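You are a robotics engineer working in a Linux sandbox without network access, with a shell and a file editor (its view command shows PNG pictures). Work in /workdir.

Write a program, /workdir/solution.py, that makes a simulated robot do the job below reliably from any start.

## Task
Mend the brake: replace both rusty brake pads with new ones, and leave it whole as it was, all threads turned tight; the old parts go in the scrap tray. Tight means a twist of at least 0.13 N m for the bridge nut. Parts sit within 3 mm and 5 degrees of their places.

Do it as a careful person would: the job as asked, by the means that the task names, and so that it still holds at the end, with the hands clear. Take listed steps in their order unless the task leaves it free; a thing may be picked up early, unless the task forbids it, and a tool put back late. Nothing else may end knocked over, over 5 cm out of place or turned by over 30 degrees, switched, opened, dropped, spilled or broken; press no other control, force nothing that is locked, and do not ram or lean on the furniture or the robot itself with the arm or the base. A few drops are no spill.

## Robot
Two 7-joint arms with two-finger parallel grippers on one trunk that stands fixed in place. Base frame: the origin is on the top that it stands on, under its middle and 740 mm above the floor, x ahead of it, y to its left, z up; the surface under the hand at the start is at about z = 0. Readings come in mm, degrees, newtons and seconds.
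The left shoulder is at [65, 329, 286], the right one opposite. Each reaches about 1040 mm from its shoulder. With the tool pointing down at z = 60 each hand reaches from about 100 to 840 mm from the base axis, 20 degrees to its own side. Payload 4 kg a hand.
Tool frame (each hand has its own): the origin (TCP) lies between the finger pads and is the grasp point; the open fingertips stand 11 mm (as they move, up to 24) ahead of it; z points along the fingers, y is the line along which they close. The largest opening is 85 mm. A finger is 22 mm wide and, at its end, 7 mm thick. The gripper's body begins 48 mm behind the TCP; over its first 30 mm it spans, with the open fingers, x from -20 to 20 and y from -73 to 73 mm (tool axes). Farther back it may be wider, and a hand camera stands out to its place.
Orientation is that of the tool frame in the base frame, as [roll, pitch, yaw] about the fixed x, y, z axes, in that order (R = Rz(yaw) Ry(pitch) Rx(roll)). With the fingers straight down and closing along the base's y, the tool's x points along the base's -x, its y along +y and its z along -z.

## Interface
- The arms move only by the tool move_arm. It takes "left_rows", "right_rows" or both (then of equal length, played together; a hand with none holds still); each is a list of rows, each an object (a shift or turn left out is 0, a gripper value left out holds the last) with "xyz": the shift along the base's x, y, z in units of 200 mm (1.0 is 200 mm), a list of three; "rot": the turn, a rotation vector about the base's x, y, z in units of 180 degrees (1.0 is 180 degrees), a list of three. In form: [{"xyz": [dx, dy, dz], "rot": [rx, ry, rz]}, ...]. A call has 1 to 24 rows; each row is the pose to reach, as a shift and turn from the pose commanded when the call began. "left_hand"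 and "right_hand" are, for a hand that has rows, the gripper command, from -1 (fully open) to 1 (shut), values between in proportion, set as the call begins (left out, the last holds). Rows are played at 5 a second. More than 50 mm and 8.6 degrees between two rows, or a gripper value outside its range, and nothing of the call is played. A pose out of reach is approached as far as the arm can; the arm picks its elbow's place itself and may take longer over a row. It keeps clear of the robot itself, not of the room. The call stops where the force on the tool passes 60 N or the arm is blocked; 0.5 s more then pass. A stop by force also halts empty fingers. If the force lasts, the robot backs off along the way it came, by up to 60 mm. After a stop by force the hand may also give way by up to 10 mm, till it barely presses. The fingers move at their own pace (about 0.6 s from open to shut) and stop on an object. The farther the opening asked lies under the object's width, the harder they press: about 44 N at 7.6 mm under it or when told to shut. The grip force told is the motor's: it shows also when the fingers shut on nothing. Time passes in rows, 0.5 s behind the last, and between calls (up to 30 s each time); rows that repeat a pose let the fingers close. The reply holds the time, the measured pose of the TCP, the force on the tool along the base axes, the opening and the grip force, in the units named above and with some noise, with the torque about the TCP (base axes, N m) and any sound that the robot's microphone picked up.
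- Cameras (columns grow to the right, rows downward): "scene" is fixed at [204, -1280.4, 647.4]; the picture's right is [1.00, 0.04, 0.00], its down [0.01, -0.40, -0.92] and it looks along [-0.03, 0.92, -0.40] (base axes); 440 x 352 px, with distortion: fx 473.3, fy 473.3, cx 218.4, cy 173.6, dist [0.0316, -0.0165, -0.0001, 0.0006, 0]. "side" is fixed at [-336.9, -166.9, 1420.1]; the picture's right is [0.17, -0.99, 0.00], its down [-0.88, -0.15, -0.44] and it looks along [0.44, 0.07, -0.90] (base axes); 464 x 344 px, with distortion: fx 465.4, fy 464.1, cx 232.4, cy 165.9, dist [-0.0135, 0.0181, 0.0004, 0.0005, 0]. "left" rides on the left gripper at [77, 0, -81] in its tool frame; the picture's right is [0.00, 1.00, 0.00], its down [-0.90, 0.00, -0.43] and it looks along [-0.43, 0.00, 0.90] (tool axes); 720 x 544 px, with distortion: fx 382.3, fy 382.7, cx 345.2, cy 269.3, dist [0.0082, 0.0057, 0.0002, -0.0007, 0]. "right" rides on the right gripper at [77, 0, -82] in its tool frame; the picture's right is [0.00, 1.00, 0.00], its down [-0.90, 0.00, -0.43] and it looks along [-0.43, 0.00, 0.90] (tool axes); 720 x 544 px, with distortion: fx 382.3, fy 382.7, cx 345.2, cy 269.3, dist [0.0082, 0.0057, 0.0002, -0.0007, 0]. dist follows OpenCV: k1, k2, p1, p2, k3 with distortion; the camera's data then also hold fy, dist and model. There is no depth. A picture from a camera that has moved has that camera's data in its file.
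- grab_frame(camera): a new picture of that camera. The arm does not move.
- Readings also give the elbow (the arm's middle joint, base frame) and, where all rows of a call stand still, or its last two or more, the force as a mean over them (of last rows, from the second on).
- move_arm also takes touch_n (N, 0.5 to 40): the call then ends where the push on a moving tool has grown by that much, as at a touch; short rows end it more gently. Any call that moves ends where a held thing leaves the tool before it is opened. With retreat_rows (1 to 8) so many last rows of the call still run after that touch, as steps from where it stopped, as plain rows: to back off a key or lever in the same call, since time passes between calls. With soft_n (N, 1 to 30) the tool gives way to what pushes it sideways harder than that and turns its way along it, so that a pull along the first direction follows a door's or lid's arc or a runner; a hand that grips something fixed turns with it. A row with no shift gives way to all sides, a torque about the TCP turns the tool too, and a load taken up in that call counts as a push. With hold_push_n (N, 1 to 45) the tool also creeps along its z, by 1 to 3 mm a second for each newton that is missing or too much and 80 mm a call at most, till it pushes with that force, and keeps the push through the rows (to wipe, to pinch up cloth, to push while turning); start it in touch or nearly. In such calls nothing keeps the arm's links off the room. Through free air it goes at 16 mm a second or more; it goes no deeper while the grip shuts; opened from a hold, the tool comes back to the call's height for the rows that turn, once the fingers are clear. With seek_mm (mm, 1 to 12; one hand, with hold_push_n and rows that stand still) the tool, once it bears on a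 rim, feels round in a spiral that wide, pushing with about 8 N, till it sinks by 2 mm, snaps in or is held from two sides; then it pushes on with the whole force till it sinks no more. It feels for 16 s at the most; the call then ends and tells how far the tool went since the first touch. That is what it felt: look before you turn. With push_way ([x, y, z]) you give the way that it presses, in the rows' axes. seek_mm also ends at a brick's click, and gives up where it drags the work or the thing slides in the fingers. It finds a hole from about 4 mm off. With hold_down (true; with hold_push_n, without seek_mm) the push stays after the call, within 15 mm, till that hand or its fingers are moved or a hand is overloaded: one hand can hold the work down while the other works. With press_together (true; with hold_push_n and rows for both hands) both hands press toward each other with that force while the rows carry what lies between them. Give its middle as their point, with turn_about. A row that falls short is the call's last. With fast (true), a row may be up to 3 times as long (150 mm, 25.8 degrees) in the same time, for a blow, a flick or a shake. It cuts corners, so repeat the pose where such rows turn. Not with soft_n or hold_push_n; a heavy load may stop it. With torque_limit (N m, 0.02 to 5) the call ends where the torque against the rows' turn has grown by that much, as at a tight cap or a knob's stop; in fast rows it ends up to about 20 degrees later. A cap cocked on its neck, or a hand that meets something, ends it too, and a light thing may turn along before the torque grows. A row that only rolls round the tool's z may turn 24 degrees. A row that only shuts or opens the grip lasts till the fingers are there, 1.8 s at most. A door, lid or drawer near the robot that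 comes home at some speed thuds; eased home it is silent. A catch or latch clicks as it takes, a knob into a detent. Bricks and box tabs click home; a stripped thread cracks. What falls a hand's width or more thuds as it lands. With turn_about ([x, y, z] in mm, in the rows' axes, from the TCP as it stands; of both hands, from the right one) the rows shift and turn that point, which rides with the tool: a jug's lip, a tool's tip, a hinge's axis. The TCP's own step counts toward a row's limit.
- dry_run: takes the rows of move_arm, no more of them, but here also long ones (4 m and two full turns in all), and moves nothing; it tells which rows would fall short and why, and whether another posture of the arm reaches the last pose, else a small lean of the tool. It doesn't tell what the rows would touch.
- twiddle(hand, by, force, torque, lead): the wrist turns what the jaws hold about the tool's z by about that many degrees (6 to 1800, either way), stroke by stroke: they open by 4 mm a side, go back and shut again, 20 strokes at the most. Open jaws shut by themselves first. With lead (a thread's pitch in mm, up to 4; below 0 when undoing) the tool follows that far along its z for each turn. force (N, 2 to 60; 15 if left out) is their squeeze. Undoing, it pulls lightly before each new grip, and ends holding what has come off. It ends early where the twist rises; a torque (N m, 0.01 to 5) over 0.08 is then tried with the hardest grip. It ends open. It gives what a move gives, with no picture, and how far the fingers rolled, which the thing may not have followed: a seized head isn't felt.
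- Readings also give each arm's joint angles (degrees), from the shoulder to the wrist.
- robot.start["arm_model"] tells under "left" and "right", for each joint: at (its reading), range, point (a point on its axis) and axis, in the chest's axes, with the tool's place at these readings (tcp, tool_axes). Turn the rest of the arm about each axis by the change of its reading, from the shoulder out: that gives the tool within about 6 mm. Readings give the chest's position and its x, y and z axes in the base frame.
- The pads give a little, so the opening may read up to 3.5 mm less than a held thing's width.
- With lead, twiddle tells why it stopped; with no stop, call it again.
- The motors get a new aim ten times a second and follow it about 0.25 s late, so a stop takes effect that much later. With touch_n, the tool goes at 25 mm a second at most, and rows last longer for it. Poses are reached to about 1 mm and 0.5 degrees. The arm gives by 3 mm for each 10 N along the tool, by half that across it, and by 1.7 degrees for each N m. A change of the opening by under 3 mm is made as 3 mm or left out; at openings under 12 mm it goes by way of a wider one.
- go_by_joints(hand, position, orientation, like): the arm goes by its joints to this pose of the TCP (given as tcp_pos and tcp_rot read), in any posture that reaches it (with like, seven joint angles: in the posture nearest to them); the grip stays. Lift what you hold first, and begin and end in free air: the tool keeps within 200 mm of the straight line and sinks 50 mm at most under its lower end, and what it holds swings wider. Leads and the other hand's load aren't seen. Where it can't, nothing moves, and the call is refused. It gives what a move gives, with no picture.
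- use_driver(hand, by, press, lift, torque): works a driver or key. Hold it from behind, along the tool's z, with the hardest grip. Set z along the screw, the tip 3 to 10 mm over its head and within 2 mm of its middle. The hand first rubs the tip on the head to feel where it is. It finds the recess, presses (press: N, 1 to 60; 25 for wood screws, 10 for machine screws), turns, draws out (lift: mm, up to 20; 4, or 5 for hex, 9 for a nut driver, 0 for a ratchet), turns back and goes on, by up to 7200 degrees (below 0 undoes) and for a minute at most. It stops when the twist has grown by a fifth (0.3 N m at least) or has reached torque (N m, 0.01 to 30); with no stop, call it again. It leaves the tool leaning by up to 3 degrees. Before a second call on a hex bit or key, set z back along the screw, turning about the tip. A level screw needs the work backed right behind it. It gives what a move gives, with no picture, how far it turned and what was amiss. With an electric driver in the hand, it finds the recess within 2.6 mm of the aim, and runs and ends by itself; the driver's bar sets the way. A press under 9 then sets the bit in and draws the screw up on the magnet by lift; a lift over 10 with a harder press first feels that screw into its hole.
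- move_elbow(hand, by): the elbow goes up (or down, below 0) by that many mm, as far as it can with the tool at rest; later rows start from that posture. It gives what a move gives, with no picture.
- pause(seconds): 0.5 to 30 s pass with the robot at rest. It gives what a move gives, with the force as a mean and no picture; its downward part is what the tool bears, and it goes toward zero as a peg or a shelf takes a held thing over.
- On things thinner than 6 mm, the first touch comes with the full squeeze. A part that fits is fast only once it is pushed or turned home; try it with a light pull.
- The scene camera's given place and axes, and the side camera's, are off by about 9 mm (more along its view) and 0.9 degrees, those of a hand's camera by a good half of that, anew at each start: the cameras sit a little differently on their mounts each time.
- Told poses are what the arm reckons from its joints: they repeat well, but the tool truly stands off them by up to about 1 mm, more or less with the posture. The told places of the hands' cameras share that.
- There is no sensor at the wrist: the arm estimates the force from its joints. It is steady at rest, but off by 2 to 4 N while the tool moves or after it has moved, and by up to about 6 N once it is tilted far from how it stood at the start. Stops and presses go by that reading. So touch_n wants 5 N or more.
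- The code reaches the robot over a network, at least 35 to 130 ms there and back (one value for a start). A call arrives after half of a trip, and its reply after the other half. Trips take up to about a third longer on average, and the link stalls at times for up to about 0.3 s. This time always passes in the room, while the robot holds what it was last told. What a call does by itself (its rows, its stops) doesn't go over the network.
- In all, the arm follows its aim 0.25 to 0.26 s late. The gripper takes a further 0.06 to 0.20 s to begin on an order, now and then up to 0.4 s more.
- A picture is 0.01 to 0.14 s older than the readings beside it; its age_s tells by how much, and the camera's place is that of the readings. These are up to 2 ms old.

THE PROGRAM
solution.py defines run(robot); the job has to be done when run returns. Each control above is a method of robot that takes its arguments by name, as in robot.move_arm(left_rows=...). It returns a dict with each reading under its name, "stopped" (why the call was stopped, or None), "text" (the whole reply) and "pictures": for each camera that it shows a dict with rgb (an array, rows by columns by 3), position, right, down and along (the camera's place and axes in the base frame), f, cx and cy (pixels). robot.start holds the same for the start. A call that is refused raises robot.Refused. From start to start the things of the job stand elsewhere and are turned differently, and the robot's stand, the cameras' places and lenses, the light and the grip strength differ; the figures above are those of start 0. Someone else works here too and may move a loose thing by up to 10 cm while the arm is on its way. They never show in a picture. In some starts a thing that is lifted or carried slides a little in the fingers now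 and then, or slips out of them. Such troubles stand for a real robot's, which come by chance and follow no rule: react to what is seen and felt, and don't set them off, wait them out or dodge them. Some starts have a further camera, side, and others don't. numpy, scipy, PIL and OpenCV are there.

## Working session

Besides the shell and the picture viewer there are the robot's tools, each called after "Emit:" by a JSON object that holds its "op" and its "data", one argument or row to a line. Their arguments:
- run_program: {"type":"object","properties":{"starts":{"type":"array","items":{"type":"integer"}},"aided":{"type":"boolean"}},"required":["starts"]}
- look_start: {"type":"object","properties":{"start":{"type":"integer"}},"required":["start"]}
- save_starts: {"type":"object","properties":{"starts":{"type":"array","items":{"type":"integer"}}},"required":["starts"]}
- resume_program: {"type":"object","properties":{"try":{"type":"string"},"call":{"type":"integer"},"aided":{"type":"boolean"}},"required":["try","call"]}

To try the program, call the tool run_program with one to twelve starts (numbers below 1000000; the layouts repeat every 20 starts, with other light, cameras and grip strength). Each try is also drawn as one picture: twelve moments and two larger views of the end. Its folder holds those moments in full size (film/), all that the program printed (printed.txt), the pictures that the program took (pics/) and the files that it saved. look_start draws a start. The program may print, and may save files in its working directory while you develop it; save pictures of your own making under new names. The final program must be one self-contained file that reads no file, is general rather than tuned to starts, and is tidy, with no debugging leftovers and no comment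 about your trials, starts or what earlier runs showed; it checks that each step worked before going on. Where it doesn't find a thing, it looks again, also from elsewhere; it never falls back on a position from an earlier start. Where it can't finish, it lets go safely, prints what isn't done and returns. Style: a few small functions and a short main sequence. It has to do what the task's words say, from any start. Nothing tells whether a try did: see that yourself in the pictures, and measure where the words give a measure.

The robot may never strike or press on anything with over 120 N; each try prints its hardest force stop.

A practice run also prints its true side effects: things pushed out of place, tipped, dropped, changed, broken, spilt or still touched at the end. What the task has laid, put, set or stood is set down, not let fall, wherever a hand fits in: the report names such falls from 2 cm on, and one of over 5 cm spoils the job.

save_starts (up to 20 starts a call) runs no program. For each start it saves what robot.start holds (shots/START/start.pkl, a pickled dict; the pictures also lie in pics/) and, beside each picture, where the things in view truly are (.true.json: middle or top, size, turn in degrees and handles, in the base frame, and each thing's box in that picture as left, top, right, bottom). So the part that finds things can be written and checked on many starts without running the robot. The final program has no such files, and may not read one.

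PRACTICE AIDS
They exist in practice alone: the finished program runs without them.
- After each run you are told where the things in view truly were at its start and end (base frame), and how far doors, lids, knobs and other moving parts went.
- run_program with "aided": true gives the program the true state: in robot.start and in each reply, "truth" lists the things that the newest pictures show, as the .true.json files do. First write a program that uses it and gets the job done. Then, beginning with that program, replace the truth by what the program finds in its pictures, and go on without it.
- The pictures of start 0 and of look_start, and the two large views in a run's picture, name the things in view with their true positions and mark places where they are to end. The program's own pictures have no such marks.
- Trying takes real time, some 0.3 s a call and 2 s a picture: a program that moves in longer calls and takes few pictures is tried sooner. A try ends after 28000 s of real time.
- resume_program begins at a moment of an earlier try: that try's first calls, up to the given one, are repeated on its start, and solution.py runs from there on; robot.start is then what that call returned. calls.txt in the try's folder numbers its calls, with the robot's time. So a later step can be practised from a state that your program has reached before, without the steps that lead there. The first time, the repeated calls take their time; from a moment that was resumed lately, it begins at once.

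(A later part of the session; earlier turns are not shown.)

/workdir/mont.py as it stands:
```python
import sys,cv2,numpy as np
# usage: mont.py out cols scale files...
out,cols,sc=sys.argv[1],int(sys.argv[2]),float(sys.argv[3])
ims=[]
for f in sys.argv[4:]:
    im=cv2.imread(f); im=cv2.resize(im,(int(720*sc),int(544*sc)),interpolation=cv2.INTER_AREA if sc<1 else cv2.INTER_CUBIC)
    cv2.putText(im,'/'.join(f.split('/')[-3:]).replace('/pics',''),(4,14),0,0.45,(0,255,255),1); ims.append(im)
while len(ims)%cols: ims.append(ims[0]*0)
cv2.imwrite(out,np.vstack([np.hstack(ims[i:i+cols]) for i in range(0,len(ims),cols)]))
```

View /workdir/v/a.png

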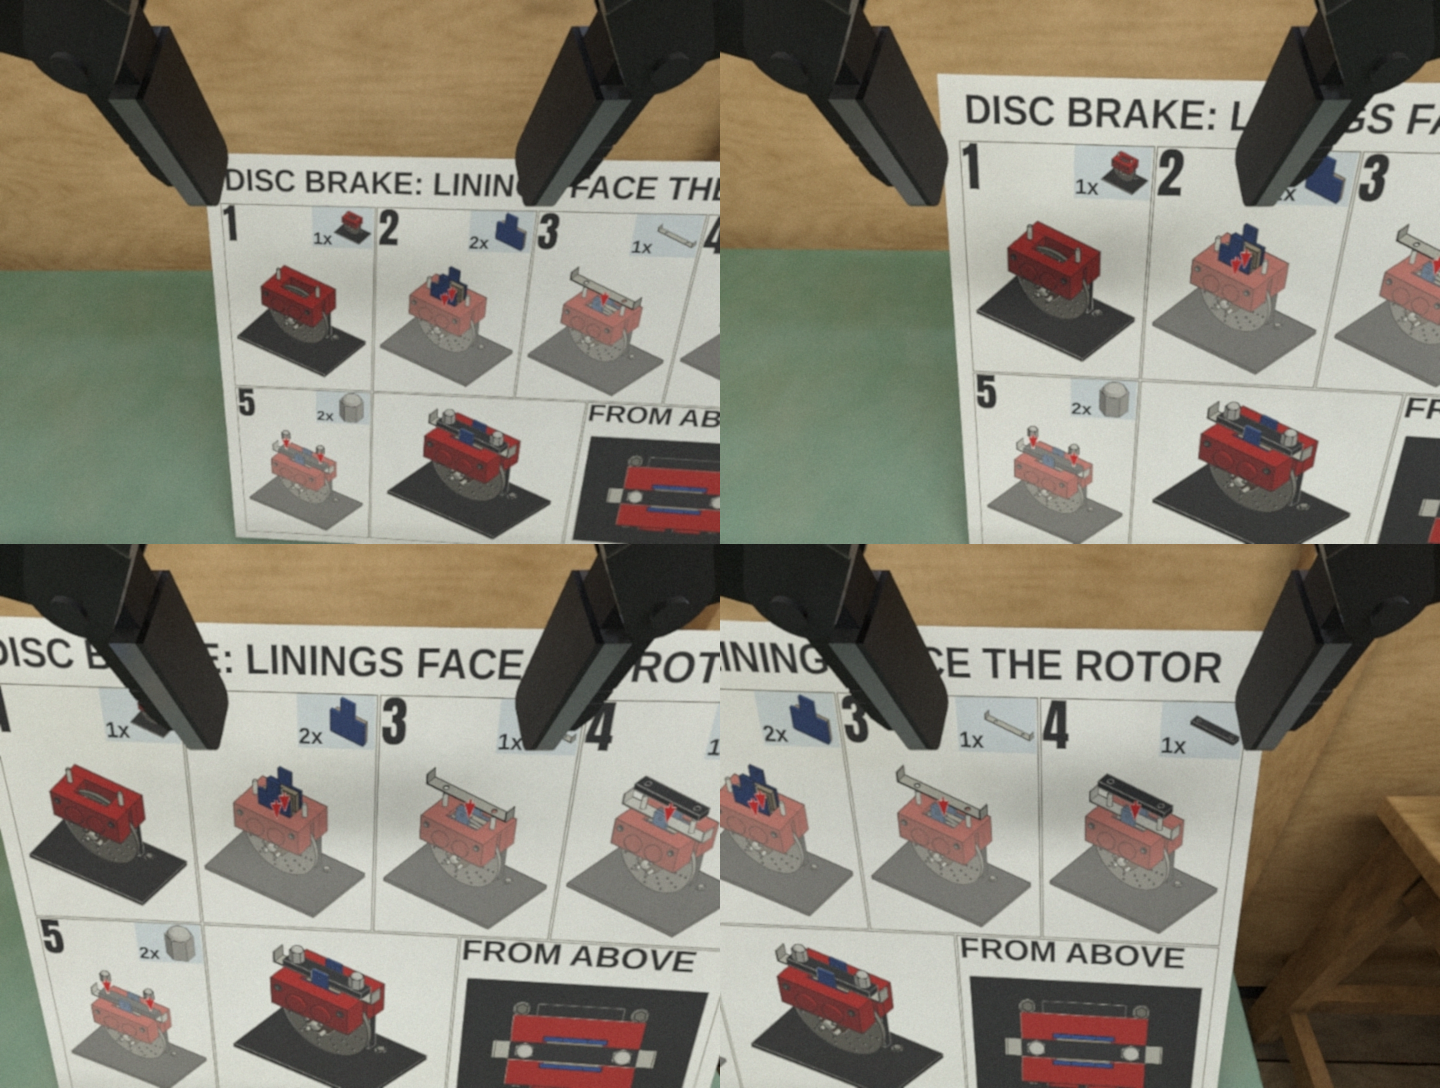

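View /workdir/v/b.png

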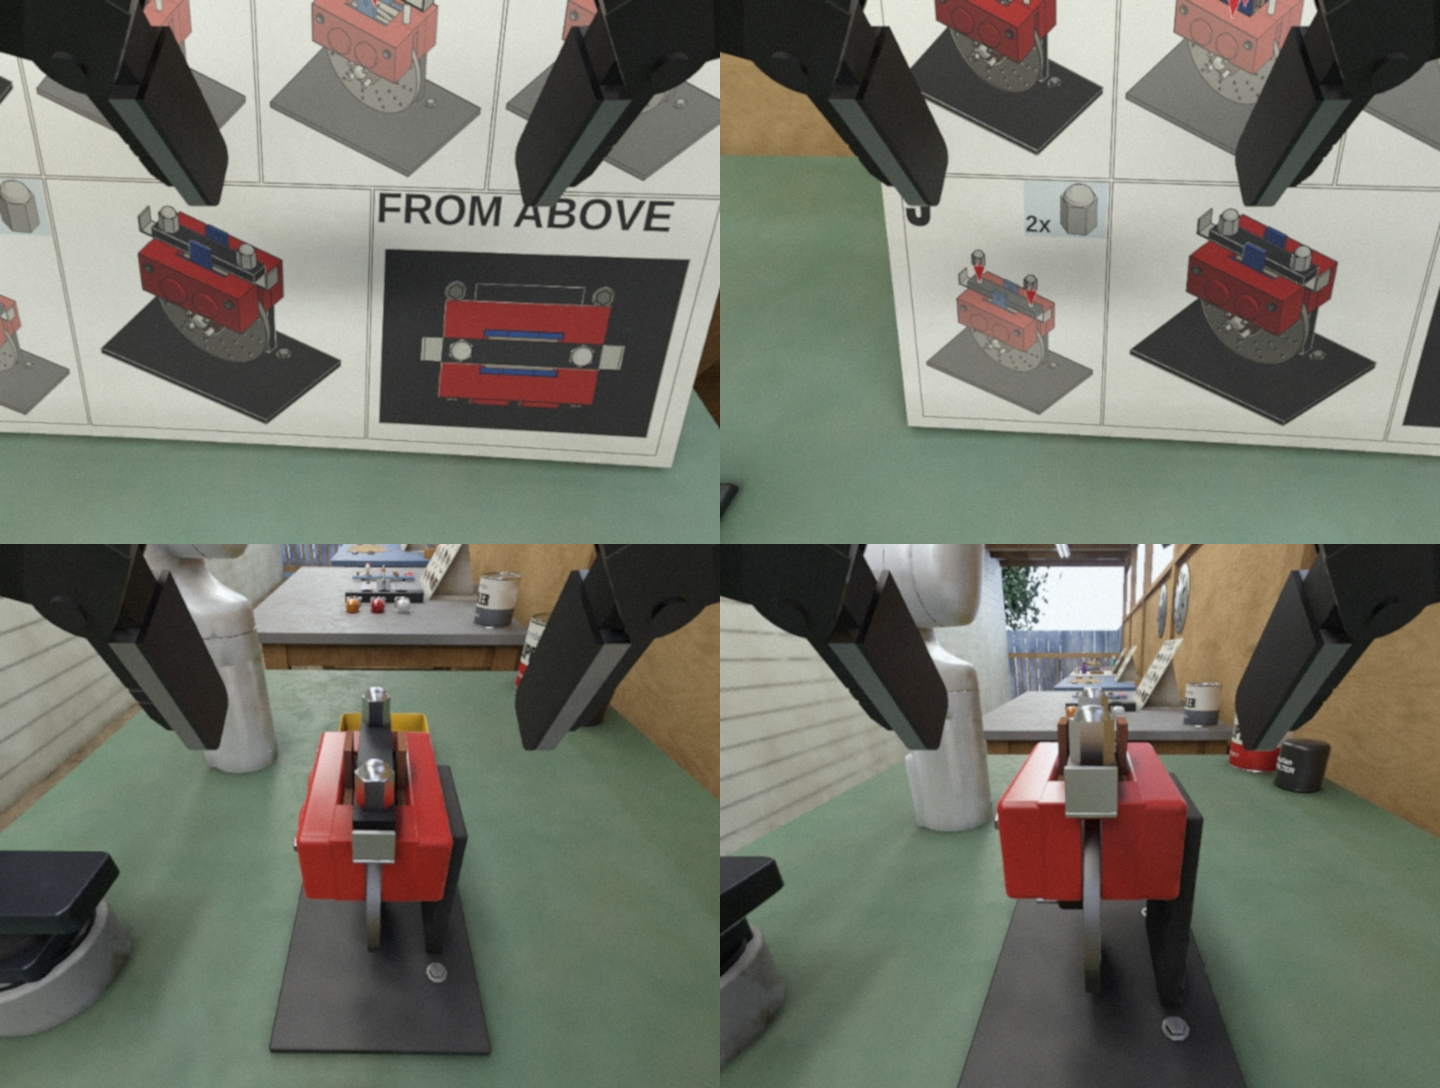

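```bash
cd /workdir; python3 -c "
import pickle,json,glob,numpy as np
from scipy.spatial.transform import Rotation as Rot
np.set_printoptions(precision=3,suppress=True,linewidth=200)
for i in range(20):
    s=pickle.load(open(f'shots/{i}/start.pkl','rb'))
    for h in ['left','right']:
        p=s['pictures'][h]; R=Rot.from_euler('xyz',s[h+'_tcp_rot'],degrees=True).as_matrix()
        print(i,h,p['rgb'].shape,p['f'],p['fy'],p['cx'],p['cy'],p['model'],p['dist'],R.T@(p['position']-s[h+'_tcp_pos']),R.T@p['along'],s[h+'_joint angles'])
"; python3 mont.py v/a.png 4 0.5 $(for i in 1 2 3 4 5 6 7 8 9 10 11 12 13 14 15 16; do echo shots/$i/pics/000_right.png; done)
```

```text
0 left (544, 720, 3) 382.3 382.7 345.2 269.3 radial [ 0.008  0.006  0.    -0.001  0.   ] [ 76.158  -0.1   -81.233] [-0.431  0.001  0.902] [103.3, -25.2, 77.6, 84.5, 25.1, 100.2, 157.7]
0 right (544, 720, 3) 382.3 382.7 345.2 269.3 radial [ 0.008  0.006  0.    -0.001  0.   ] [ 76.4    -0.033 -81.9  ] [-0.43   0.001  0.903] [44.6, 17.8, 0.6, 68.1, -0.2, 94.1, 135.9]
1 left (544, 720, 3) 382.3 382.7 345.2 269.3 radial [ 0.008  0.006  0.    -0.001  0.   ] [ 77.403  -0.83  -81.3  ] [-0.431  0.001  0.902] [46.1, 38.9, 1.5, 33.4, -1.0, 107.6, 134.6]
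1 right (544, 720, 3) 382.3 382.7 345.2 269.3 radial [ 0.008  0.006  0.    -0.001  0.   ] [ 77.057  -0.143 -82.034] [-0.43   0.002  0.903] [-29.1, -0.1, 0.2, 91.7, 0.0, 88.3, -150.7]
2 left (544, 720, 3) 382.3 382.7 345.2 269.3 radial [ 0.008  0.006  0.    -0.001  0.   ] [ 77.   -0.5 -81.6] [-0.433 -0.     0.901] [112.3, -37.0, 70.7, 89.4, 35.5, 101.9, 142.4]
2 right (544, 720, 3) 382.3 382.7 345.2 269.3 radial [ 0.008  0.006  0.    -0.001  0.   ] [ 77.2  -0.2 -81.5] [-0.433  0.     0.902] [47.9, 22.6, -0.1, 75.7, 0.0, 81.7, 132.0]
3 left (544, 720, 3) 382.3 382.7 345.2 269.3 radial [ 0.008  0.006  0.    -0.001  0.   ] [ 77.7    -0.336 -81.3  ] [-0.433  0.001  0.901] [-29.8, 7.1, -49.8, 90.4, 5.4, 85.0, 159.8]
3 right (544, 720, 3) 382.3 382.7 345.2 269.3 radial [ 0.008  0.006  0.    -0.001  0.   ] [ 77.143   0.243 -82.065] [-0.433 -0.     0.902] [38.3, 17.1, -6.5, 84.0, 1.8, 79.0, 135.2]
4 left (544, 720, 3) 382.3 382.7 345.2 269.3 radial [ 0.008  0.006  0.    -0.001  0.   ] [ 77.3   0.5 -81.5] [-0.429 -0.     0.903] [41.9, 20.3, -5.7, 56.6, 2.0, 103.3, 133.2]
4 right (544, 720, 3) 382.3 382.7 345.2 269.3 radial [ 0.008  0.006  0.    -0.001  0.   ] [ 76.8    -0.009 -81.9  ] [-0.429  0.     0.903] [113.2, -35.4, 61.0, 98.2, 30.9, 99.4, 128.2]
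5 left (544, 720, 3) 382.3 382.7 345.2 269.3 radial [ 0.008  0.006  0.    -0.001  0.   ] [ 78.     -0.236 -81.3  ] [-0.432  0.     0.902] [64.5, -8.7, 33.3, 88.1, 4.8, 99.1, 149.3]
5 right (544, 720, 3) 382.3 382.7 345.2 269.3 radial [ 0.008  0.006  0.    -0.001  0.   ] [ 77.1   0.2 -81.9] [-0.432  0.001  0.902] [38.0, 11.1, -0.8, 73.0, 0.1, 95.8, 141.3]
6 left (544, 720, 3) 382.3 382.7 345.2 269.3 radial [ 0.008  0.006  0.    -0.001  0.   ] [ 76.7  -0.5 -81.5] [-0.43  -0.001  0.903] [20.8, 22.5, -19.3, 65.0, 7.3, 93.6, 141.7]
6 right (544, 720, 3) 382.3 382.7 345.2 269.3 radial [ 0.008  0.006  0.    -0.001  0.   ] [ 76.7  -0.1 -81.8] [-0.429  0.     0.903] [27.8, 0.2, -1.5, 85.1, 0.0, 94.7, 150.6]
7 left (544, 720, 3) 382.3 382.7 345.2 269.3 radial [ 0.008  0.006  0.    -0.001  0.   ] [ 76.658   0.258 -81.534] [-0.429 -0.001  0.903] [110.5, -27.3, 80.9, 85.9, 27.1, 97.7, 153.2]
7 right (544, 720, 3) 382.3 382.7 345.2 269.3 radial [ 0.008  0.006  0.    -0.001  0.   ] [ 76.8     0.166 -81.7  ] [-0.429  0.     0.903] [44.1, 17.4, 0.5, 66.7, -0.2, 95.9, 136.3]
8 left (544, 720, 3) 382.3 382.7 345.2 269.3 radial [ 0.008  0.006  0.    -0.001  0.   ] [ 77.36    0.965 -81.435] [-0.429 -0.002  0.903] [0.8, 1.5, 11.6, 83.2, -0.3, 95.2, -169.2]
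8 right (544, 720, 3) 382.3 382.7 345.2 269.3 radial [ 0.008  0.006  0.    -0.001  0.   ] [ 77.001   0.466 -82.   ] [-0.43  -0.002  0.903] [48.5, 21.0, 2.3, 72.7, -0.8, 86.3, 133.6]
9 left (544, 720, 3) 382.3 382.7 345.2 269.3 radial [ 0.008  0.006  0.    -0.001  0.   ] [ 77.3  -0.6 -81.4] [-0.431  0.     0.902] [48.0, 21.1, 3.7, 54.1, -1.4, 104.8, 135.1]
9 right (544, 720, 3) 382.3 382.7 345.2 269.3 radial [ 0.008  0.006  0.    -0.001  0.   ] [ 76.9  -0.3 -81.8] [-0.431  0.002  0.902] [86.8, -17.4, 44.2, 91.1, 12.2, 101.3, 138.6]
10 left (544, 720, 3) 382.3 382.7 345.2 269.3 radial [ 0.008  0.006  0.    -0.001  0.   ] [ 76.458  -0.3   -81.334] [-0.431  0.     0.903] [-75.7, 12.7, -97.5, 94.3, 12.6, 87.4, 157.4]
10 right (544, 720, 3) 382.3 382.7 345.2 269.3 radial [ 0.008  0.006  0.    -0.001  0.   ] [ 76.858   0.008 -81.634] [-0.432 -0.     0.902] [33.9, 25.8, -4.8, 61.2, 2.1, 93.0, 141.8]
11 left (544, 720, 3) 382.3 382.7 345.2 269.3 radial [ 0.008  0.006  0.    -0.001  0.   ] [ 77.6     0.065 -81.7  ] [-0.43  -0.002  0.903] [34.9, 34.5, -18.0, 42.2, 10.4, 104.5, 132.8]
11 right (544, 720, 3) 382.3 382.7 345.2 269.3 radial [ 0.008  0.006  0.    -0.001  0.   ] [ 76.958  -0.035 -81.734] [-0.43  -0.001  0.903] [107.9, -32.6, 57.6, 92.6, 28.1, 104.4, 132.7]
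12 left (544, 720, 3) 382.3 382.7 345.2 269.3 radial [ 0.008  0.006  0.    -0.001  0.   ] [ 76.901   0.708 -81.499] [-0.43   0.001  0.903] [17.2, 21.5, -20.3, 79.0, 7.5, 80.8, 142.6]
12 right (544, 720, 3) 382.3 382.7 345.2 269.3 radial [ 0.008  0.006  0.    -0.001  0.   ] [ 76.801   0.366 -81.8  ] [-0.43   0.001  0.903] [-42.4, 33.1, -83.5, 83.5, 32.9, 91.9, 141.3]
13 left (544, 720, 3) 382.3 382.7 345.2 269.3 radial [ 0.008  0.006  0.    -0.001  0.   ] [ 77.1  -0.8 -81.5] [-0.429 -0.002  0.903] [43.0, 36.7, -3.2, 37.6, 1.9, 105.8, 135.0]
13 right (544, 720, 3) 382.3 382.7 345.2 269.3 radial [ 0.008  0.006  0.    -0.001  0.   ] [ 77.1    -0.335 -81.7  ] [-0.43  -0.001  0.903] [1.1, 10.3, 33.7, 88.2, -5.7, 83.2, -147.2]
14 left (544, 720, 3) 382.3 382.7 345.2 269.3 radial [ 0.008  0.006  0.    -0.001  0.   ] [ 76.417   0.466 -81.467] [-0.43   0.001  0.903] [41.0, 16.7, 65.7, 77.3, -15.3, 95.3, -157.6]
14 right (544, 720, 3) 382.3 382.7 345.2 269.3 radial [ 0.008  0.006  0.    -0.001  0.   ] [ 76.5    0.21 -82.2 ] [-0.43  -0.     0.903] [55.2, 17.4, 18.9, 61.6, -5.8, 101.8, 141.7]
15 left (544, 720, 3) 382.3 382.7 345.2 269.3 radial [ 0.008  0.006  0.    -0.001  0.   ] [ 76.4     0.067 -81.2  ] [-0.429  0.     0.903] [25.6, 11.5, -15.6, 87.8, 3.1, 81.2, 138.7]
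15 right (544, 720, 3) 382.3 382.7 345.2 269.3 radial [ 0.008  0.006  0.    -0.001  0.   ] [ 76.7     0.034 -81.7  ] [-0.429  0.001  0.903] [30.2, -1.4, 2.0, 90.8, 0.0, 90.7, 151.9]
16 left (544, 720, 3) 382.3 382.7 345.2 269.3 radial [ 0.008  0.006  0.    -0.001  0.   ] [ 77.142  -0.7   -81.265] [-0.431 -0.001  0.902] [45.2, 15.5, 5.4, 62.2, -1.5, 102.4, 139.7]
16 right (544, 720, 3) 382.3 382.7 345.2 269.3 radial [ 0.008  0.006  0.    -0.001  0.   ] [ 77.014  -0.027 -81.97 ] [-0.43  -0.001  0.903] [-48.0, 21.8, -87.9, 88.8, 21.8, 90.1, 140.3]
17 left (544, 720, 3) 382.3 382.7 345.2 269.3 radial [ 0.008  0.006  0.    -0.001  0.   ] [ 77.399  -0.635 -81.3  ] [-0.43  -0.001  0.903] [16.7, 34.4, -23.8, 54.2, 13.2, 93.7, 144.2]
17 right (544, 720, 3) 382.3 382.7 345.2 269.3 radial [ 0.008  0.006  0.    -0.001  0.   ] [ 77.     -0.034 -81.8  ] [-0.43  -0.001  0.903] [-38.2, 30.4, -77.5, 80.0, 29.7, 92.4, 143.9]
18 left (544, 720, 3) 382.3 382.7 345.2 269.3 radial [ 0.008  0.006  0.    -0.001  0.   ] [ 77.    1.1 -81.3] [-0.43  -0.     0.903] [16.1, 16.4, 38.1, 84.0, -10.1, 83.0, -157.9]
18 right (544, 720, 3) 382.3 382.7 345.2 269.3 radial [ 0.008  0.006  0.    -0.001  0.   ] [ 76.9     0.443 -81.799] [-0.431 -0.     0.902] [36.0, 16.2, -8.1, 85.3, 2.3, 78.6, 135.8]
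19 left (544, 720, 3) 382.3 382.7 345.2 269.3 radial [ 0.008  0.006  0.    -0.001  0.   ] [ 77.5   0.4 -81.6] [-0.43  -0.002  0.903] [25.8, 39.8, -18.3, 44.4, 11.7, 97.1, 141.4]
19 right (544, 720, 3) 382.3 382.7 345.2 269.3 radial [ 0.008  0.006  0.    -0.001  0.   ] [ 76.558   0.1   -81.634] [-0.43  -0.002  0.903] [118.5, -32.1, 66.2, 91.6, 29.7, 100.9, 130.1]
```

View /workdir/v/a.png

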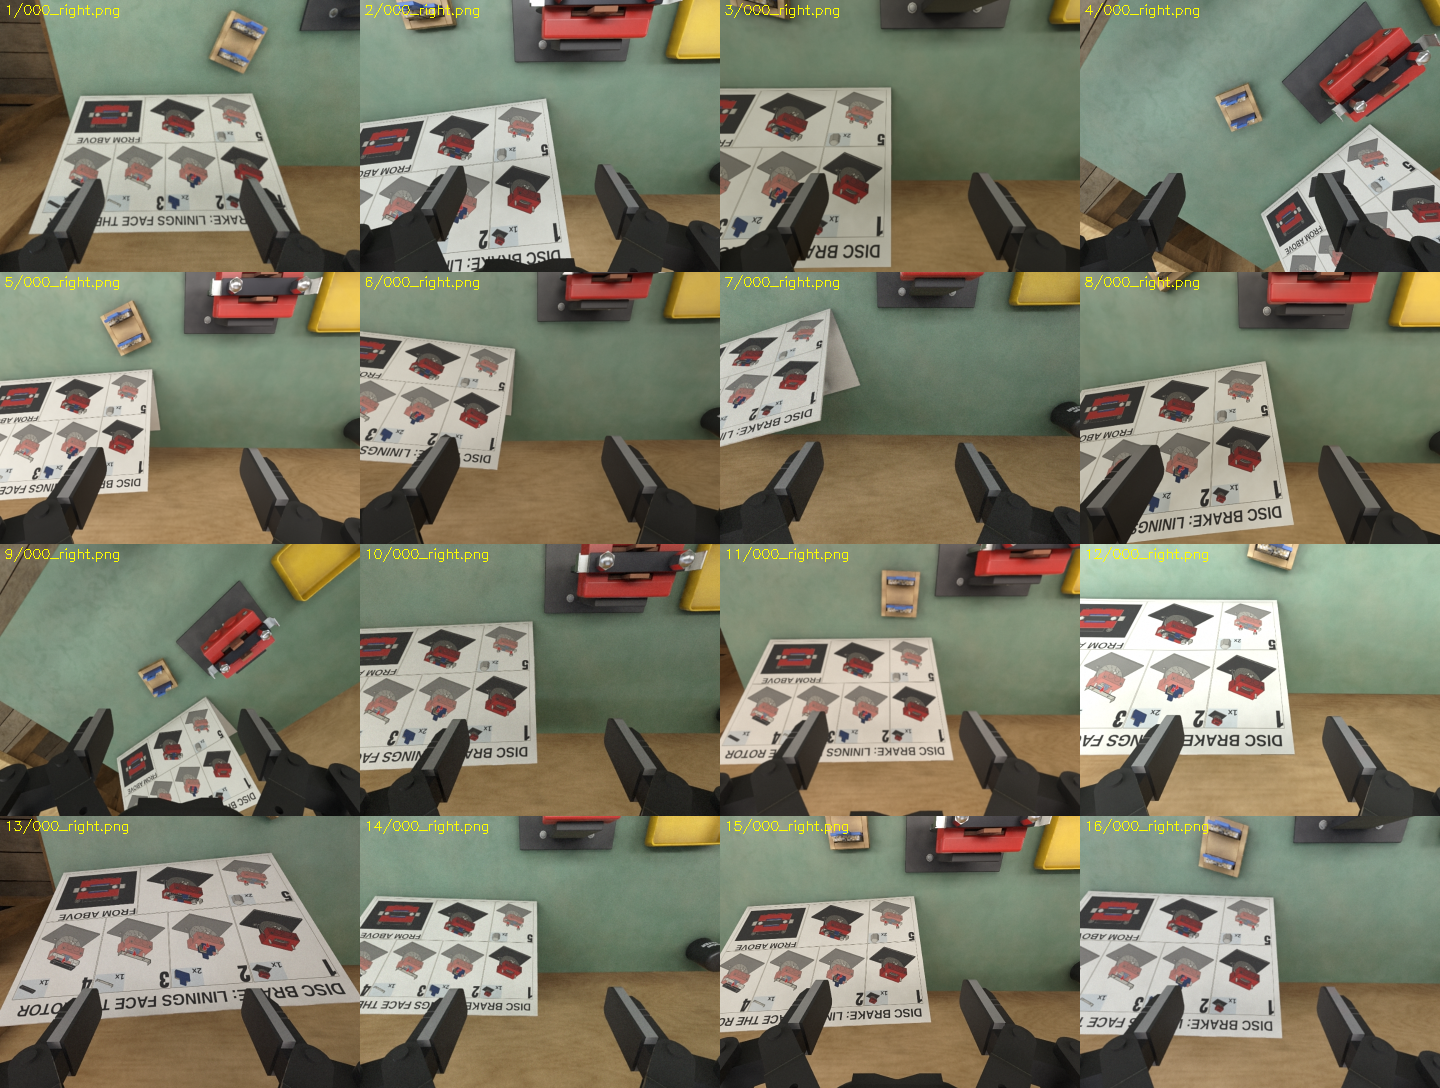

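```bash
cd /workdir; cat > lib0.py <<'EOF'
import numpy as np, cv2, pickle, json
from scipy.spatial.transform import Rotation as Rot
np.set_printoptions(precision=2,suppress=True,linewidth=200)
def rpy(a): return Rot.from_euler('xyz', a, degrees=True)
def down(yaw, tilt=0):
    return Rot.from_euler('z', yaw, degrees=True)*rpy([180,0,180])*Rot.from_euler('y', tilt, degrees=True)
def hand_for(w): return float(np.clip(1-2*w/85.,-1,1))
def brief(r,side):
    out=[]
    for l in r['text'].split('\n'):
        o='left' if side=='right' else 'right'
        if l.startswith(o) or l.startswith('chest') or 'elbow' in l[:12]: continue
        out.append(l.replace(side+'_',''))
    return ' | '.join(out)
class Arm:
    def __init__(s, robot, side):
        s.robot, s.side = robot, side
        s.last = robot.start
    @property
    def p(s): return np.array(s.last[s.side+'_tcp_pos'], float)
    @property
    def R(s): return rpy(s.last[s.side+'_tcp_rot'])
    def get(s,k): return np.array(s.last[s.side+'_'+k])
    def shift(s,d,rv=(0,0,0),w=None,step=45,astep=8,hold=0,**kw):
        d=np.array(d,float); rv=np.array(rv,float)
        n = max(1,int(np.ceil(max(np.linalg.norm(d)/step, np.linalg.norm(rv)/astep))))
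        k0=0
        while k0<n:
            m=min(n-k0,24-hold)
            rows=[{'xyz':list(d*k/n/200),'rot':list(rv*k/n/180)} for k in range(1,m+1)]
            k0+=m
            if k0==n: rows+=[rows[-1]]*hold
            a={s.side+'_rows':rows}
            if w is not None: a[s.side+'_hand']=hand_for(w)
            s.last = s.robot.move_arm(**a,**kw)
            if s.last['stopped']: print('STOP',s.last['stopped']); break
        return s.last
    def move(s, p=None, R=None, **kw):
        p = s.p if p is None else np.array(p,float); R = s.R if R is None else R
        return s.shift(p-s.p,(R*s.R.inv()).as_rotvec(degrees=True),**kw)
    def fine(s,p,R=None):
        R=s.R if R is None else R
        s.move(p,R); s.move(p,R)
    def grip(s,w): return s.shift((0,0,0),w=w)
    def call(s,name,**kw):
        s.last=getattr(s.robot,name)(hand=s.side,**kw); return s.last
    def say(s,tag=''): print(tag,brief(s.last,s.side))
    def shot(s):
        s.last=r=s.robot.grab_frame(camera=s.side)
        return r['pictures'][s.side]
def things(r,name): return [(t['centre'],t['yaw'],t['tilt']) for t in r['truth'] if t['name']==name]
EOF
cat > probe1.py <<'EOF'
def run(robot):
    r=Arm(robot,'right'); l=Arm(robot,'left')
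    r.move([350,-300,400],down(-60))
    l.move([300,150,350],down(45))
    l.move([250,97,260],down(180),w=30); l.say()
    l.fine([250,97,225],down(180)); l.shot()
    l.fine([250,97,196],down(180)); l.say(); l.shot()
    for i in range(6):
        l.call('twiddle',by=-360,lead=-1.5,force=30); l.say('tw')
        l.shot(); print(things(l.last,'bridge nut'))
        if l.get('gripper_width')<19.5: break
    l.shift([0,0,20]); l.say(); l.shot()
EOF
cat lib0.py probe1.py > solution.py
```

```text
(no output)
```

Emit:
{"op": "run_program", "data": {
  "starts": [0],
  "aided": true
}}

```text
start 0: the program crashed; ended at 10 s after 6 calls; force stops 0; side effects: none; picture: runs/004_start0/film.png
truly, at the start (base frame, mm): new brake pad middle [193.0, -154.0, 42.0], turned -68.0 degrees; new brake pad middle [245.0, -133.0, 42.0], turned -68.0 degrees; pad retainer clip middle [250.0, 50.0, 164.0], turned -90.0 degrees; black caliper bridge middle [250.0, 50.0, 162.0], turned -90.0 degrees; bridge nut middle [250.0, 97.0, 180.0], turned -90.0 degrees; bridge nut middle [250.0, 3.0, 180.0], turned -90.0 degrees; rusty brake pad middle [238.0, 50.0, 145.0], turned -90.0 degrees; rusty brake pad middle [262.0, 50.0, 145.0], turned 90.0 degrees; scrap top [260.0, 320.0, 4.0], turned -90.0 degrees; brake stand middle [255.0, 50.0, 90.0], turned -90.0 degrees; scrap tray middle [260.0, 320.0, 18.0], turned -90.0 degrees; slotted pad block middle [219.0, -143.0, 11.0], turned -68.0 degrees; black spin-on filter middle [600.0, 470.0, 41.0], turned -90.0 degrees
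truly, at the end (base frame, mm): new brake pad middle [193.0, -154.0, 42.0], turned -68.0 degrees; new brake pad middle [245.0, -133.0, 42.0], turned -68.0 degrees; pad retainer clip middle [250.0, 50.0, 164.0], turned -90.0 degrees; black caliper bridge middle [250.0, 50.0, 162.0], turned -90.0 degrees; bridge nut middle [250.0, 97.0, 180.0], turned -90.0 degrees; bridge nut middle [250.0, 3.0, 180.0], turned -90.0 degrees; rusty brake pad middle [238.0, 50.0, 145.0], turned -90.0 degrees; rusty brake pad middle [262.0, 50.0, 145.0], turned 90.0 degrees; scrap top [260.0, 320.0, 4.0], turned -90.0 degrees; brake stand middle [255.0, 50.0, 90.0], turned -90.0 degrees; scrap tray middle [260.0, 320.0, 18.0], turned -90.0 degrees; slotted pad block middle [219.0, -143.0, 11.0], turned -68.0 degrees; brake leaflet middle [445.0, -350.0, 133.0], turned -93.0 degrees
 t: 8.1 | tcp_pos: [250.2, 98.0, 259.9] | tcp_rot: [-179.7, -0.1, 0.1] | force: [1.4, 0.9, -0.3] | wrist_torque: [-0.13, 0.06, -0.03] | gripper_width: 29.9 | gripper_force: 0.0 | joint angles: [70.9, 2.0, 21.0, 113.9, -0.5, 64.4, -49.8] | left joints allow a turn about the tool's z of: [220.0, -120.0]
Traceback (most recent call last):
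  File "solution.py", line 58, in run
    l.fine([250,97,196],down(180)); l.say(); l.shot()
    ~~~~~~^^^^^^^^^^^^^^^^^^^^^^^^
  File "solution.py", line 43, in fine
    s.move(p,R); s.move(p,R)
    ~~~~~~^^^^^
  File "solution.py", line 40, in move
    return s.shift(p-s.p,(R*s.R.inv()).as_rotvec(degrees=True),**kw)
                     ^^^
  File "solution.py", line 20, in p
    def p(s): return np.array(s.last[s.side+'_tcp_pos'], float)
                              ~~~~~~^^^^^^^^^^^^^^^^^^^
KeyError: 'left_tcp_pos'
```

```bash
cd /workdir; python3 - <<'EOF'
s=open('lib0.py').read()
s=s.replace("""        s.last=r=s.robot.grab_frame(camera=s.side)
""","""        s.pic=r=s.robot.grab_frame(camera=s.side)
""")
open('lib0.py','w').write(s)
s=open('probe1.py').read()
s=s.replace("things(l.last","things(l.pic").replace("l.shot()\n    l.fine([250,97,196]","l.shot(); print(list(l.pic), l.pic['text'])\n    l.fine([250,97,196]")
open('probe1.py','w').write(s)
EOF
cat lib0.py probe1.py > solution.py
```

```text
(no output)
```

Emit:
{"op": "run_program", "data": {
  "starts": [0],
  "aided": true
}}

```text
start 0: the program ran to its end; ended at 268 s after 23 calls; force stops 0; side effects: none; picture: runs/005_start0/film.png
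truly, at the start (base frame, mm): new brake pad middle [193.0, -154.0, 42.0], turned -68.0 degrees; new brake pad middle [245.0, -133.0, 42.0], turned -68.0 degrees; pad retainer clip middle [250.0, 50.0, 164.0], turned -90.0 degrees; black caliper bridge middle [250.0, 50.0, 162.0], turned -90.0 degrees; bridge nut middle [250.0, 97.0, 180.0], turned -90.0 degrees; bridge nut middle [250.0, 3.0, 180.0], turned -90.0 degrees; rusty brake pad middle [238.0, 50.0, 145.0], turned -90.0 degrees; rusty brake pad middle [262.0, 50.0, 145.0], turned 90.0 degrees; scrap top [260.0, 320.0, 4.0], turned -90.0 degrees; brake stand middle [255.0, 50.0, 90.0], turned -90.0 degrees; scrap tray middle [260.0, 320.0, 18.0], turned -90.0 degrees; slotted pad block middle [219.0, -143.0, 11.0], turned -68.0 degrees; black spin-on filter middle [600.0, 470.0, 41.0], turned -90.0 degrees
truly, at the end (base frame, mm): new brake pad middle [193.0, -154.0, 42.0], turned -68.0 degrees; new brake pad middle [245.0, -133.0, 42.0], turned -68.0 degrees; pad retainer clip middle [248.0, 55.0, 164.0], turned -90.0 degrees; black caliper bridge middle [248.0, 55.0, 162.0], turned -90.0 degrees; bridge nut middle [248.0, 102.0, 187.0], turned -94.0 degrees; bridge nut middle [248.0, 8.0, 180.0], turned -90.0 degrees; rusty brake pad middle [236.0, 55.0, 145.0], turned -90.0 degrees; rusty brake pad middle [260.0, 55.0, 145.0], turned 90.0 degrees; scrap top [260.0, 320.0, 4.0], turned -90.0 degrees; brake stand middle [253.0, 55.0, 90.0], turned -90.0 degrees; scrap tray middle [260.0, 320.0, 18.0], turned -90.0 degrees; slotted pad block middle [219.0, -143.0, 11.0], turned -68.0 degrees; brake leaflet middle [445.0, -350.0, 133.0], turned -93.0 degrees
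0.9, -0.4] | mean force: [0.46, 0.86, -0.35] | wrist_torque: [-0.12, -0.17, -0.01] | gripper_width: 26.0 | gripper_force: 0.0 | joint angles: [87.5, 8.4, 41.7, 122.2, -6.8, 51.7, -41.1] | fingers rolled: -360.0 | strokes: 5
[([249.0, 97.0, 181.0], -91.0, 0), ([249.0, 3.0, 180.0], -90.0, 0)]
tw t: 103.7 | tcp_pos: [248.3, 96.1, 197.8] | tcp_rot: [-179.8, -0.3, -1.0] | force: [-1.2, 1.3, -0.2] | mean force: [-1.17, 1.28, -0.14] | wrist_torque: [-0.23, -0.16, 0.03] | gripper_width: 26.0 | gripper_force: 0.1 | joint angles: [88.3, 8.1, 41.8, 122.2, -6.4, 51.8, -41.8] | fingers rolled: -360.0 | strokes: 4
[([247.0, 96.0, 182.0], -91.0, 0), ([248.0, 2.0, 180.0], -90.0, 0)]
tw t: 146.0 | tcp_pos: [245.4, 98.1, 198.7] | tcp_rot: [-179.7, -0.1, -1.4] | force: [0.2, 0.4, 0.7] | mean force: [0.09, 0.47, 0.73] | wrist_torque: [-0.04, -0.11, 0.0] | gripper_width: 26.0 | gripper_force: 0.0 | joint angles: [89.8, 7.8, 43.3, 122.4, -6.4, 52.2, -41.4] | fingers rolled: -360.0 | strokes: 4
[([246.0, 98.0, 184.0], -92.0, 0), ([247.0, 4.0, 180.0], -89.0, 0)]
tw t: 186.5 | tcp_pos: [246.3, 99.1, 199.8] | tcp_rot: [-179.5, -0.1, -2.8] | force: [0.0, 0.4, 0.1] | mean force: [0.07, 0.42, 0.08] | wrist_torque: [-0.02, -0.05, -0.15] | gripper_width: 26.0 | gripper_force: 0.0 | joint angles: [77.3, 6.9, 29.1, 122.0, -3.8, 52.3, -43.2] | fingers rolled: -360.0 | strokes: 4
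[([247.0, 100.0, 185.0], -93.0, 0), ([247.0, 6.0, 180.0], -90.0, 0)]
tw t: 228.0 | tcp_pos: [248.3, 101.6, 200.7] | tcp_rot: [-179.4, 0.3, -3.5] | force: [0.4, 0.5, -0.6] | mean force: [0.38, 0.5, -0.57] | wrist_torque: [-0.04, 0.01, 0.03] | gripper_width: 26.0 | gripper_force: 0.1 | joint angles: [76.1, 7.0, 28.6, 121.7, -3.9, 52.8, -41.7] | fingers rolled: -360.0 | strokes: 4
[([248.0, 102.0, 186.0], -93.0, 0), ([248.0, 8.0, 180.0], -90.0, 0)]
tw t: 267.5 | tcp_pos: [248.3, 101.6, 202.0] | tcp_rot: [-179.5, 0.4, -3.4] | force: [0.2, 0.0, 0.0] | mean force: [0.25, 0.06, 0.0] | wrist_torque: [0.05, 0.07, 0.0] | gripper_width: 26.0 | gripper_force: 0.0 | joint angles: [57.7, 6.8, 8.3, 121.0, -1.1, 53.1, -45.4] | fingers rolled: -360.0 | strokes: 4
[([248.0, 102.0, 187.0], -94.0, 0), ([248.0, 8.0, 180.0], -90.0, 0)]
 t: 268.3 | tcp_pos: [248.3, 101.9, 222.5] | tcp_rot: [-179.5, 0.4, -3.4] | force: [0.3, 0.7, -0.3] | wrist_torque: [-0.26, -0.08, -0.15] | gripper_width: 26.0 | gripper_force: 0.0 | joint angles: [57.7, 4.8, 8.1, 118.7, -0.7, 57.2, -45.8] | left joints allow a turn about the tool's z of: [220.0, -130.0]
```

```bash
cd /workdir; head -5 runs/005_start0/printed.txt | cut -c1-600; ls -la --time-style=full-iso runs/005_start0 runs/005_start0/pics | head -60; P=runs/005_start0/pics; python3 mont.py v/a.png 2 1 $(ls $P/*left.png | sed -n '2p;3p;8p;10p')
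```

```text
 t: 8.8 | tcp_pos: [250.7, 97.0, 260.4] | tcp_rot: [-180.0, 0.1, 0.1] | force: [0.8, 0.3, -0.5] | wrist_torque: [-0.14, 0.19, -0.13] | gripper_width: 29.9 | gripper_force: 0.0 | joint angles: [70.7, 2.0, 21.1, 113.8, -0.8, 64.4, -49.3] | left joints allow a turn about the tool's z of: [220.0, -120.0]
['stopped', 'text', 'taken', 'truth', 'pictures'] taken
 t: 11.8 | tcp_pos: [249.2, 97.4, 196.0] | tcp_rot: [179.9, -0.1, 0.3] | force: [-0.3, 2.5, -0.4] | wrist_torque: [-0.19, -0.07, -0.04] | gripper_width: 29.9 | gripper_force: 0.1 | joint angles: [75.1, 7.4, 27.5, 122.3, -4.4, 51.1, -45.4] | left joints allow a turn about the tool's z of: [230.0, -180.0]
tw t: 61.9 | tcp_pos: [250.3, 96.6, 196.6] | tcp_rot: [-179.9, -0.2, -0.8] | force: [0.5, 0.9, -0.4] | mean force: [0.46, 0.86, -0.35] | wrist_torque: [-0.12, -0.17, -0.01] | gripper_width: 26.0 | gripper_force: 0.0 | joint angles: [87.5, 8.4, 41.7, 122.2, -6.8, 51.7, -41.1] | fingers rolled: -360.0 | strokes: 5
[([249.0, 97.0, 181.0], -91.0, 0), ([249.0, 3.0, 180.0], -90.0, 0)]
runs/005_start0:
total 1140
drwxr-xr-x 4 agent agent    4096 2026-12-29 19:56:05.636200696 +0000 .
drwxr-xr-x 6 agent agent    4096 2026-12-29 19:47:58.528180150 +0000 ..
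-rw-r--r-- 1 agent agent     448 1970-01-01 00:00:00.000000000 +0000 calls.txt
drwxr-xr-x 2 agent agent    4096 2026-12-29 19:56:05.624200695 +0000 film
-rw-r--r-- 1 agent agent 1135149 1970-01-01 00:00:00.000000000 +0000 film.png
drwxr-xr-x 2 agent agent    4096 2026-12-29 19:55:45.806274869 +0000 pics
-rw-r--r-- 1 agent agent    3253 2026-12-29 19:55:44.752199815 +0000 printed.txt
-rw-r--r-- 1 agent agent    2865 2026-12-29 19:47:58.531504428 +0000 solution.py

runs/005_start0/pics:
total 5892
drwxr-xr-x 2 agent agent   4096 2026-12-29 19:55:45.806274869 +0000 .
drwxr-xr-x 4 agent agent   4096 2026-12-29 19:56:05.636200696 +0000 ..
-rw-r--r-- 1 agent agent    271 1970-01-01 00:00:00.000000000 +0000 000_left.json
-rw-r--r-- 1 agent agent 488467 1970-01-01 00:00:00.000000000 +0000 000_left.png
-rw-r--r-- 1 agent agent    271 1970-01-01 00:00:00.000000000 +0000 000_right.json
-rw-r--r-- 1 agent agent 560825 1970-01-01 00:00:00.000000000 +0000 000_right.png
-rw-r--r-- 1 agent agent    273 1970-01-01 00:00:00.000000000 +0000 000_scene.json
-rw-r--r-- 1 agent agent 236640 1970-01-01 00:00:00.000000000 +0000 000_scene.png
-rw-r--r-- 1 agent agent    276 1970-01-01 00:00:00.000000000 +0000 000_side.json
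-rw-r--r-- 1 agent agent 267968 1970-01-01 00:00:00.000000000 +0000 000_side.png
-rw-r--r-- 1 agent agent    271 1970-01-01 00:00:00.000000000 +0000 007_left.json
-rw-r--r-- 1 agent agent 487439 1970-01-01 00:00:00.000000000 +0000 007_left.png
-rw-r--r-- 1 agent agent    271 1970-01-01 00:00:00.000000000 +0000 010_left.json
-rw-r--r-- 1 agent agent 481235 1970-01-01 00:00:00.000000000 +0000 010_left.png
-rw-r--r-- 1 agent agent    274 1970-01-01 00:00:00.000000000 +0000 013_left.json
-rw-r--r-- 1 agent agent 488922 1970-01-01 00:00:00.000000000 +0000 013_left.png
-rw-r--r-- 1 agent agent    276 1970-01-01 00:00:00.000000000 +0000 016_left.json
-rw-r--r-- 1 agent agent 487888 1970-01-01 00:00:00.000000000 +0000 016_left.png
-rw-r--r-- 1 agent agent    275 1970-01-01 00:00:00.000000000 +0000 019_left.json
-rw-r--r-- 1 agent agent 487124 1970-01-01 00:00:00.000000000 +0000 019_left.png
-rw-r--r-- 1 agent agent    276 1970-01-01 00:00:00.000000000 +0000 022_left.json
-rw-r--r-- 1 agent agent 489791 1970-01-01 00:00:00.000000000 +0000 022_left.png
-rw-r--r-- 1 agent agent    274 1970-01-01 00:00:00.000000000 +0000 025_left.json
-rw-r--r-- 1 agent agent 487621 1970-01-01 00:00:00.000000000 +0000 025_left.png
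-rw-r--r-- 1 agent agent    274 1970-01-01 00:00:00.000000000 +0000 028_left.json
-rw-r--r-- 1 agent agent 489056 1970-01-01 00:00:00.000000000 +0000 028_left.png
-rw-r--r-- 1 agent agent    275 1970-01-01 00:00:00.000000000 +0000 030_left.json
-rw-r--r-- 1 agent agent 491343 1970-01-01 00:00:00.000000000 +0000 030_left.png
```

View /workdir/v/a.png

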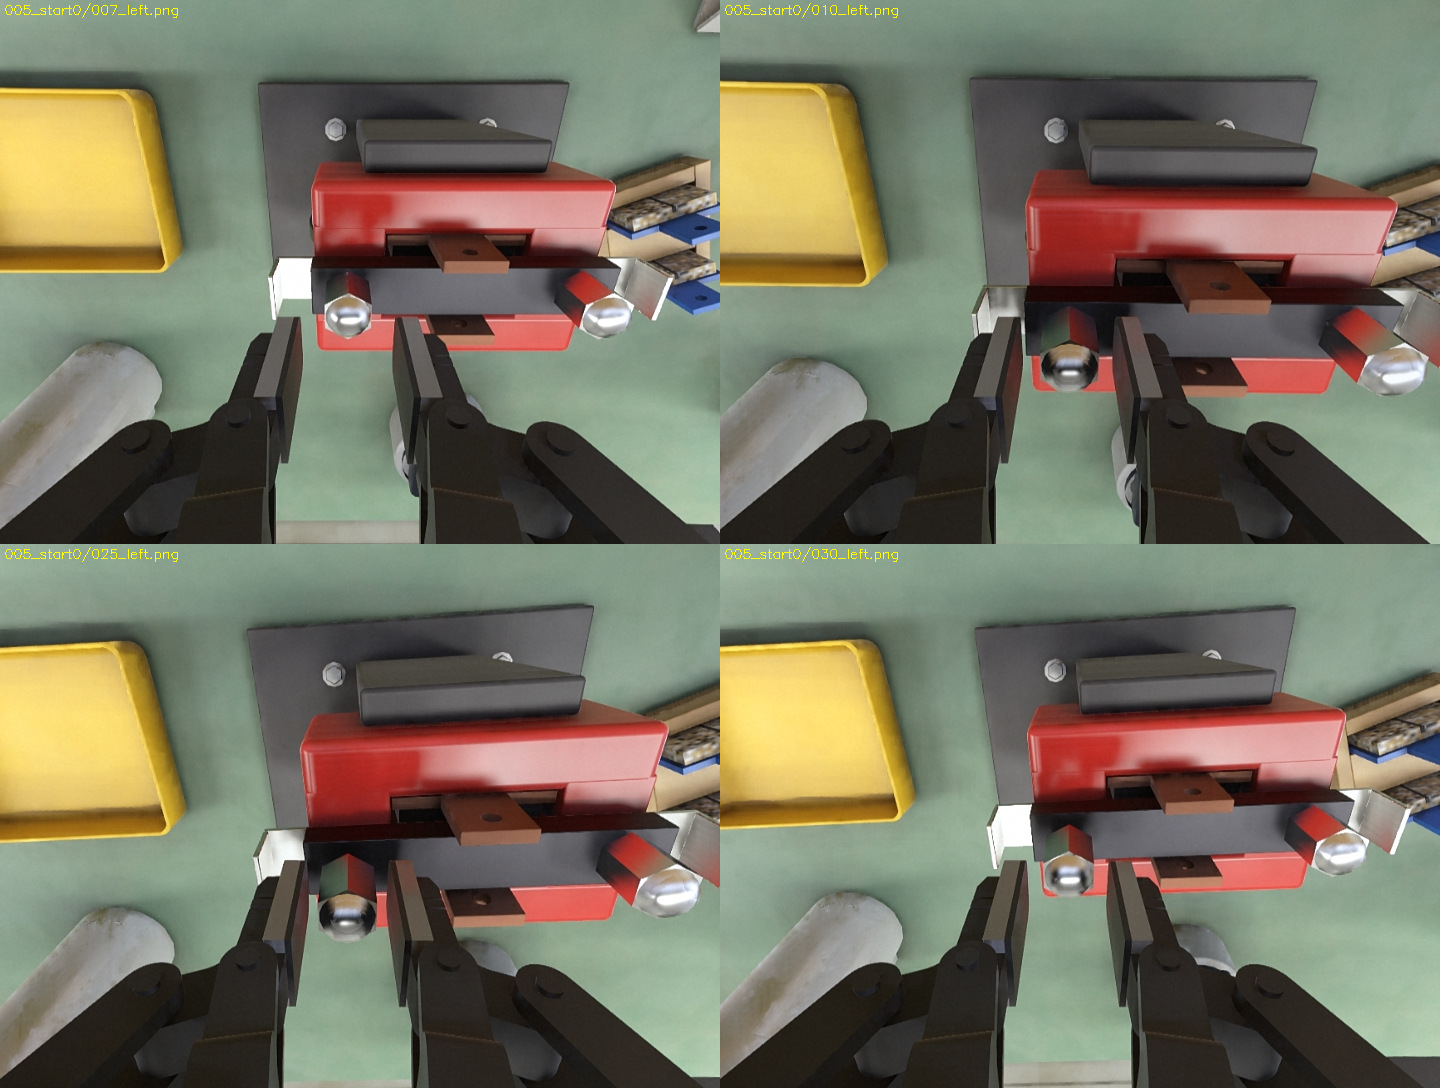

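```bash
cd /workdir; cat > probe1.py <<'EOF'
def run(robot):
    r=Arm(robot,'right'); l=Arm(robot,'left')
    r.move([350,-300,400],down(-60))
    l.move([300,150,350],down(0))
    l.call('go_by_joints',position=[250,97,280],orientation=[180,0,180],like=[51,10,0,110,0,60,129]); l.say()
    l.move([250,97,240],down(0),w=26); l.say()
    l.fine([250,97,196],down(0)); l.say(); l.shot()
    ang=275
    for i in range(14):
        l.grip(0); l.say('shut')
        try: l.shift([0,0,1.25*ang/360],(0,0,ang),astep=23.5)
        except robot.Refused as e:
            print('REF',e); l.shift([0,0,0],(0,0,ang),astep=23.5)
        l.say('turned'); print(things(l.last,'bridge nut'))
        if i>=6:
            l.shift([0,0,2.5],hold=2); l.say('pull'); print(things(l.last,'bridge nut'))
            if l.get('force')[2]>-3.5: break
            l.shift([0,0,-2.5])
        l.grip(26); 
        ang=300
        try: l.shift([0,0,0],(0,0,-ang),astep=70,fast=True)
        except robot.Refused as e:
            print('REF',e); l.shift([0,0,0],(0,0,-ang),astep=23.5)
        l.say('back')
    l.shot()
    l.shift([0,0,10],touch_n=8); l.say(); l.shot()
EOF
cat lib0.py probe1.py > solution.py
```

```text
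(no output)
```

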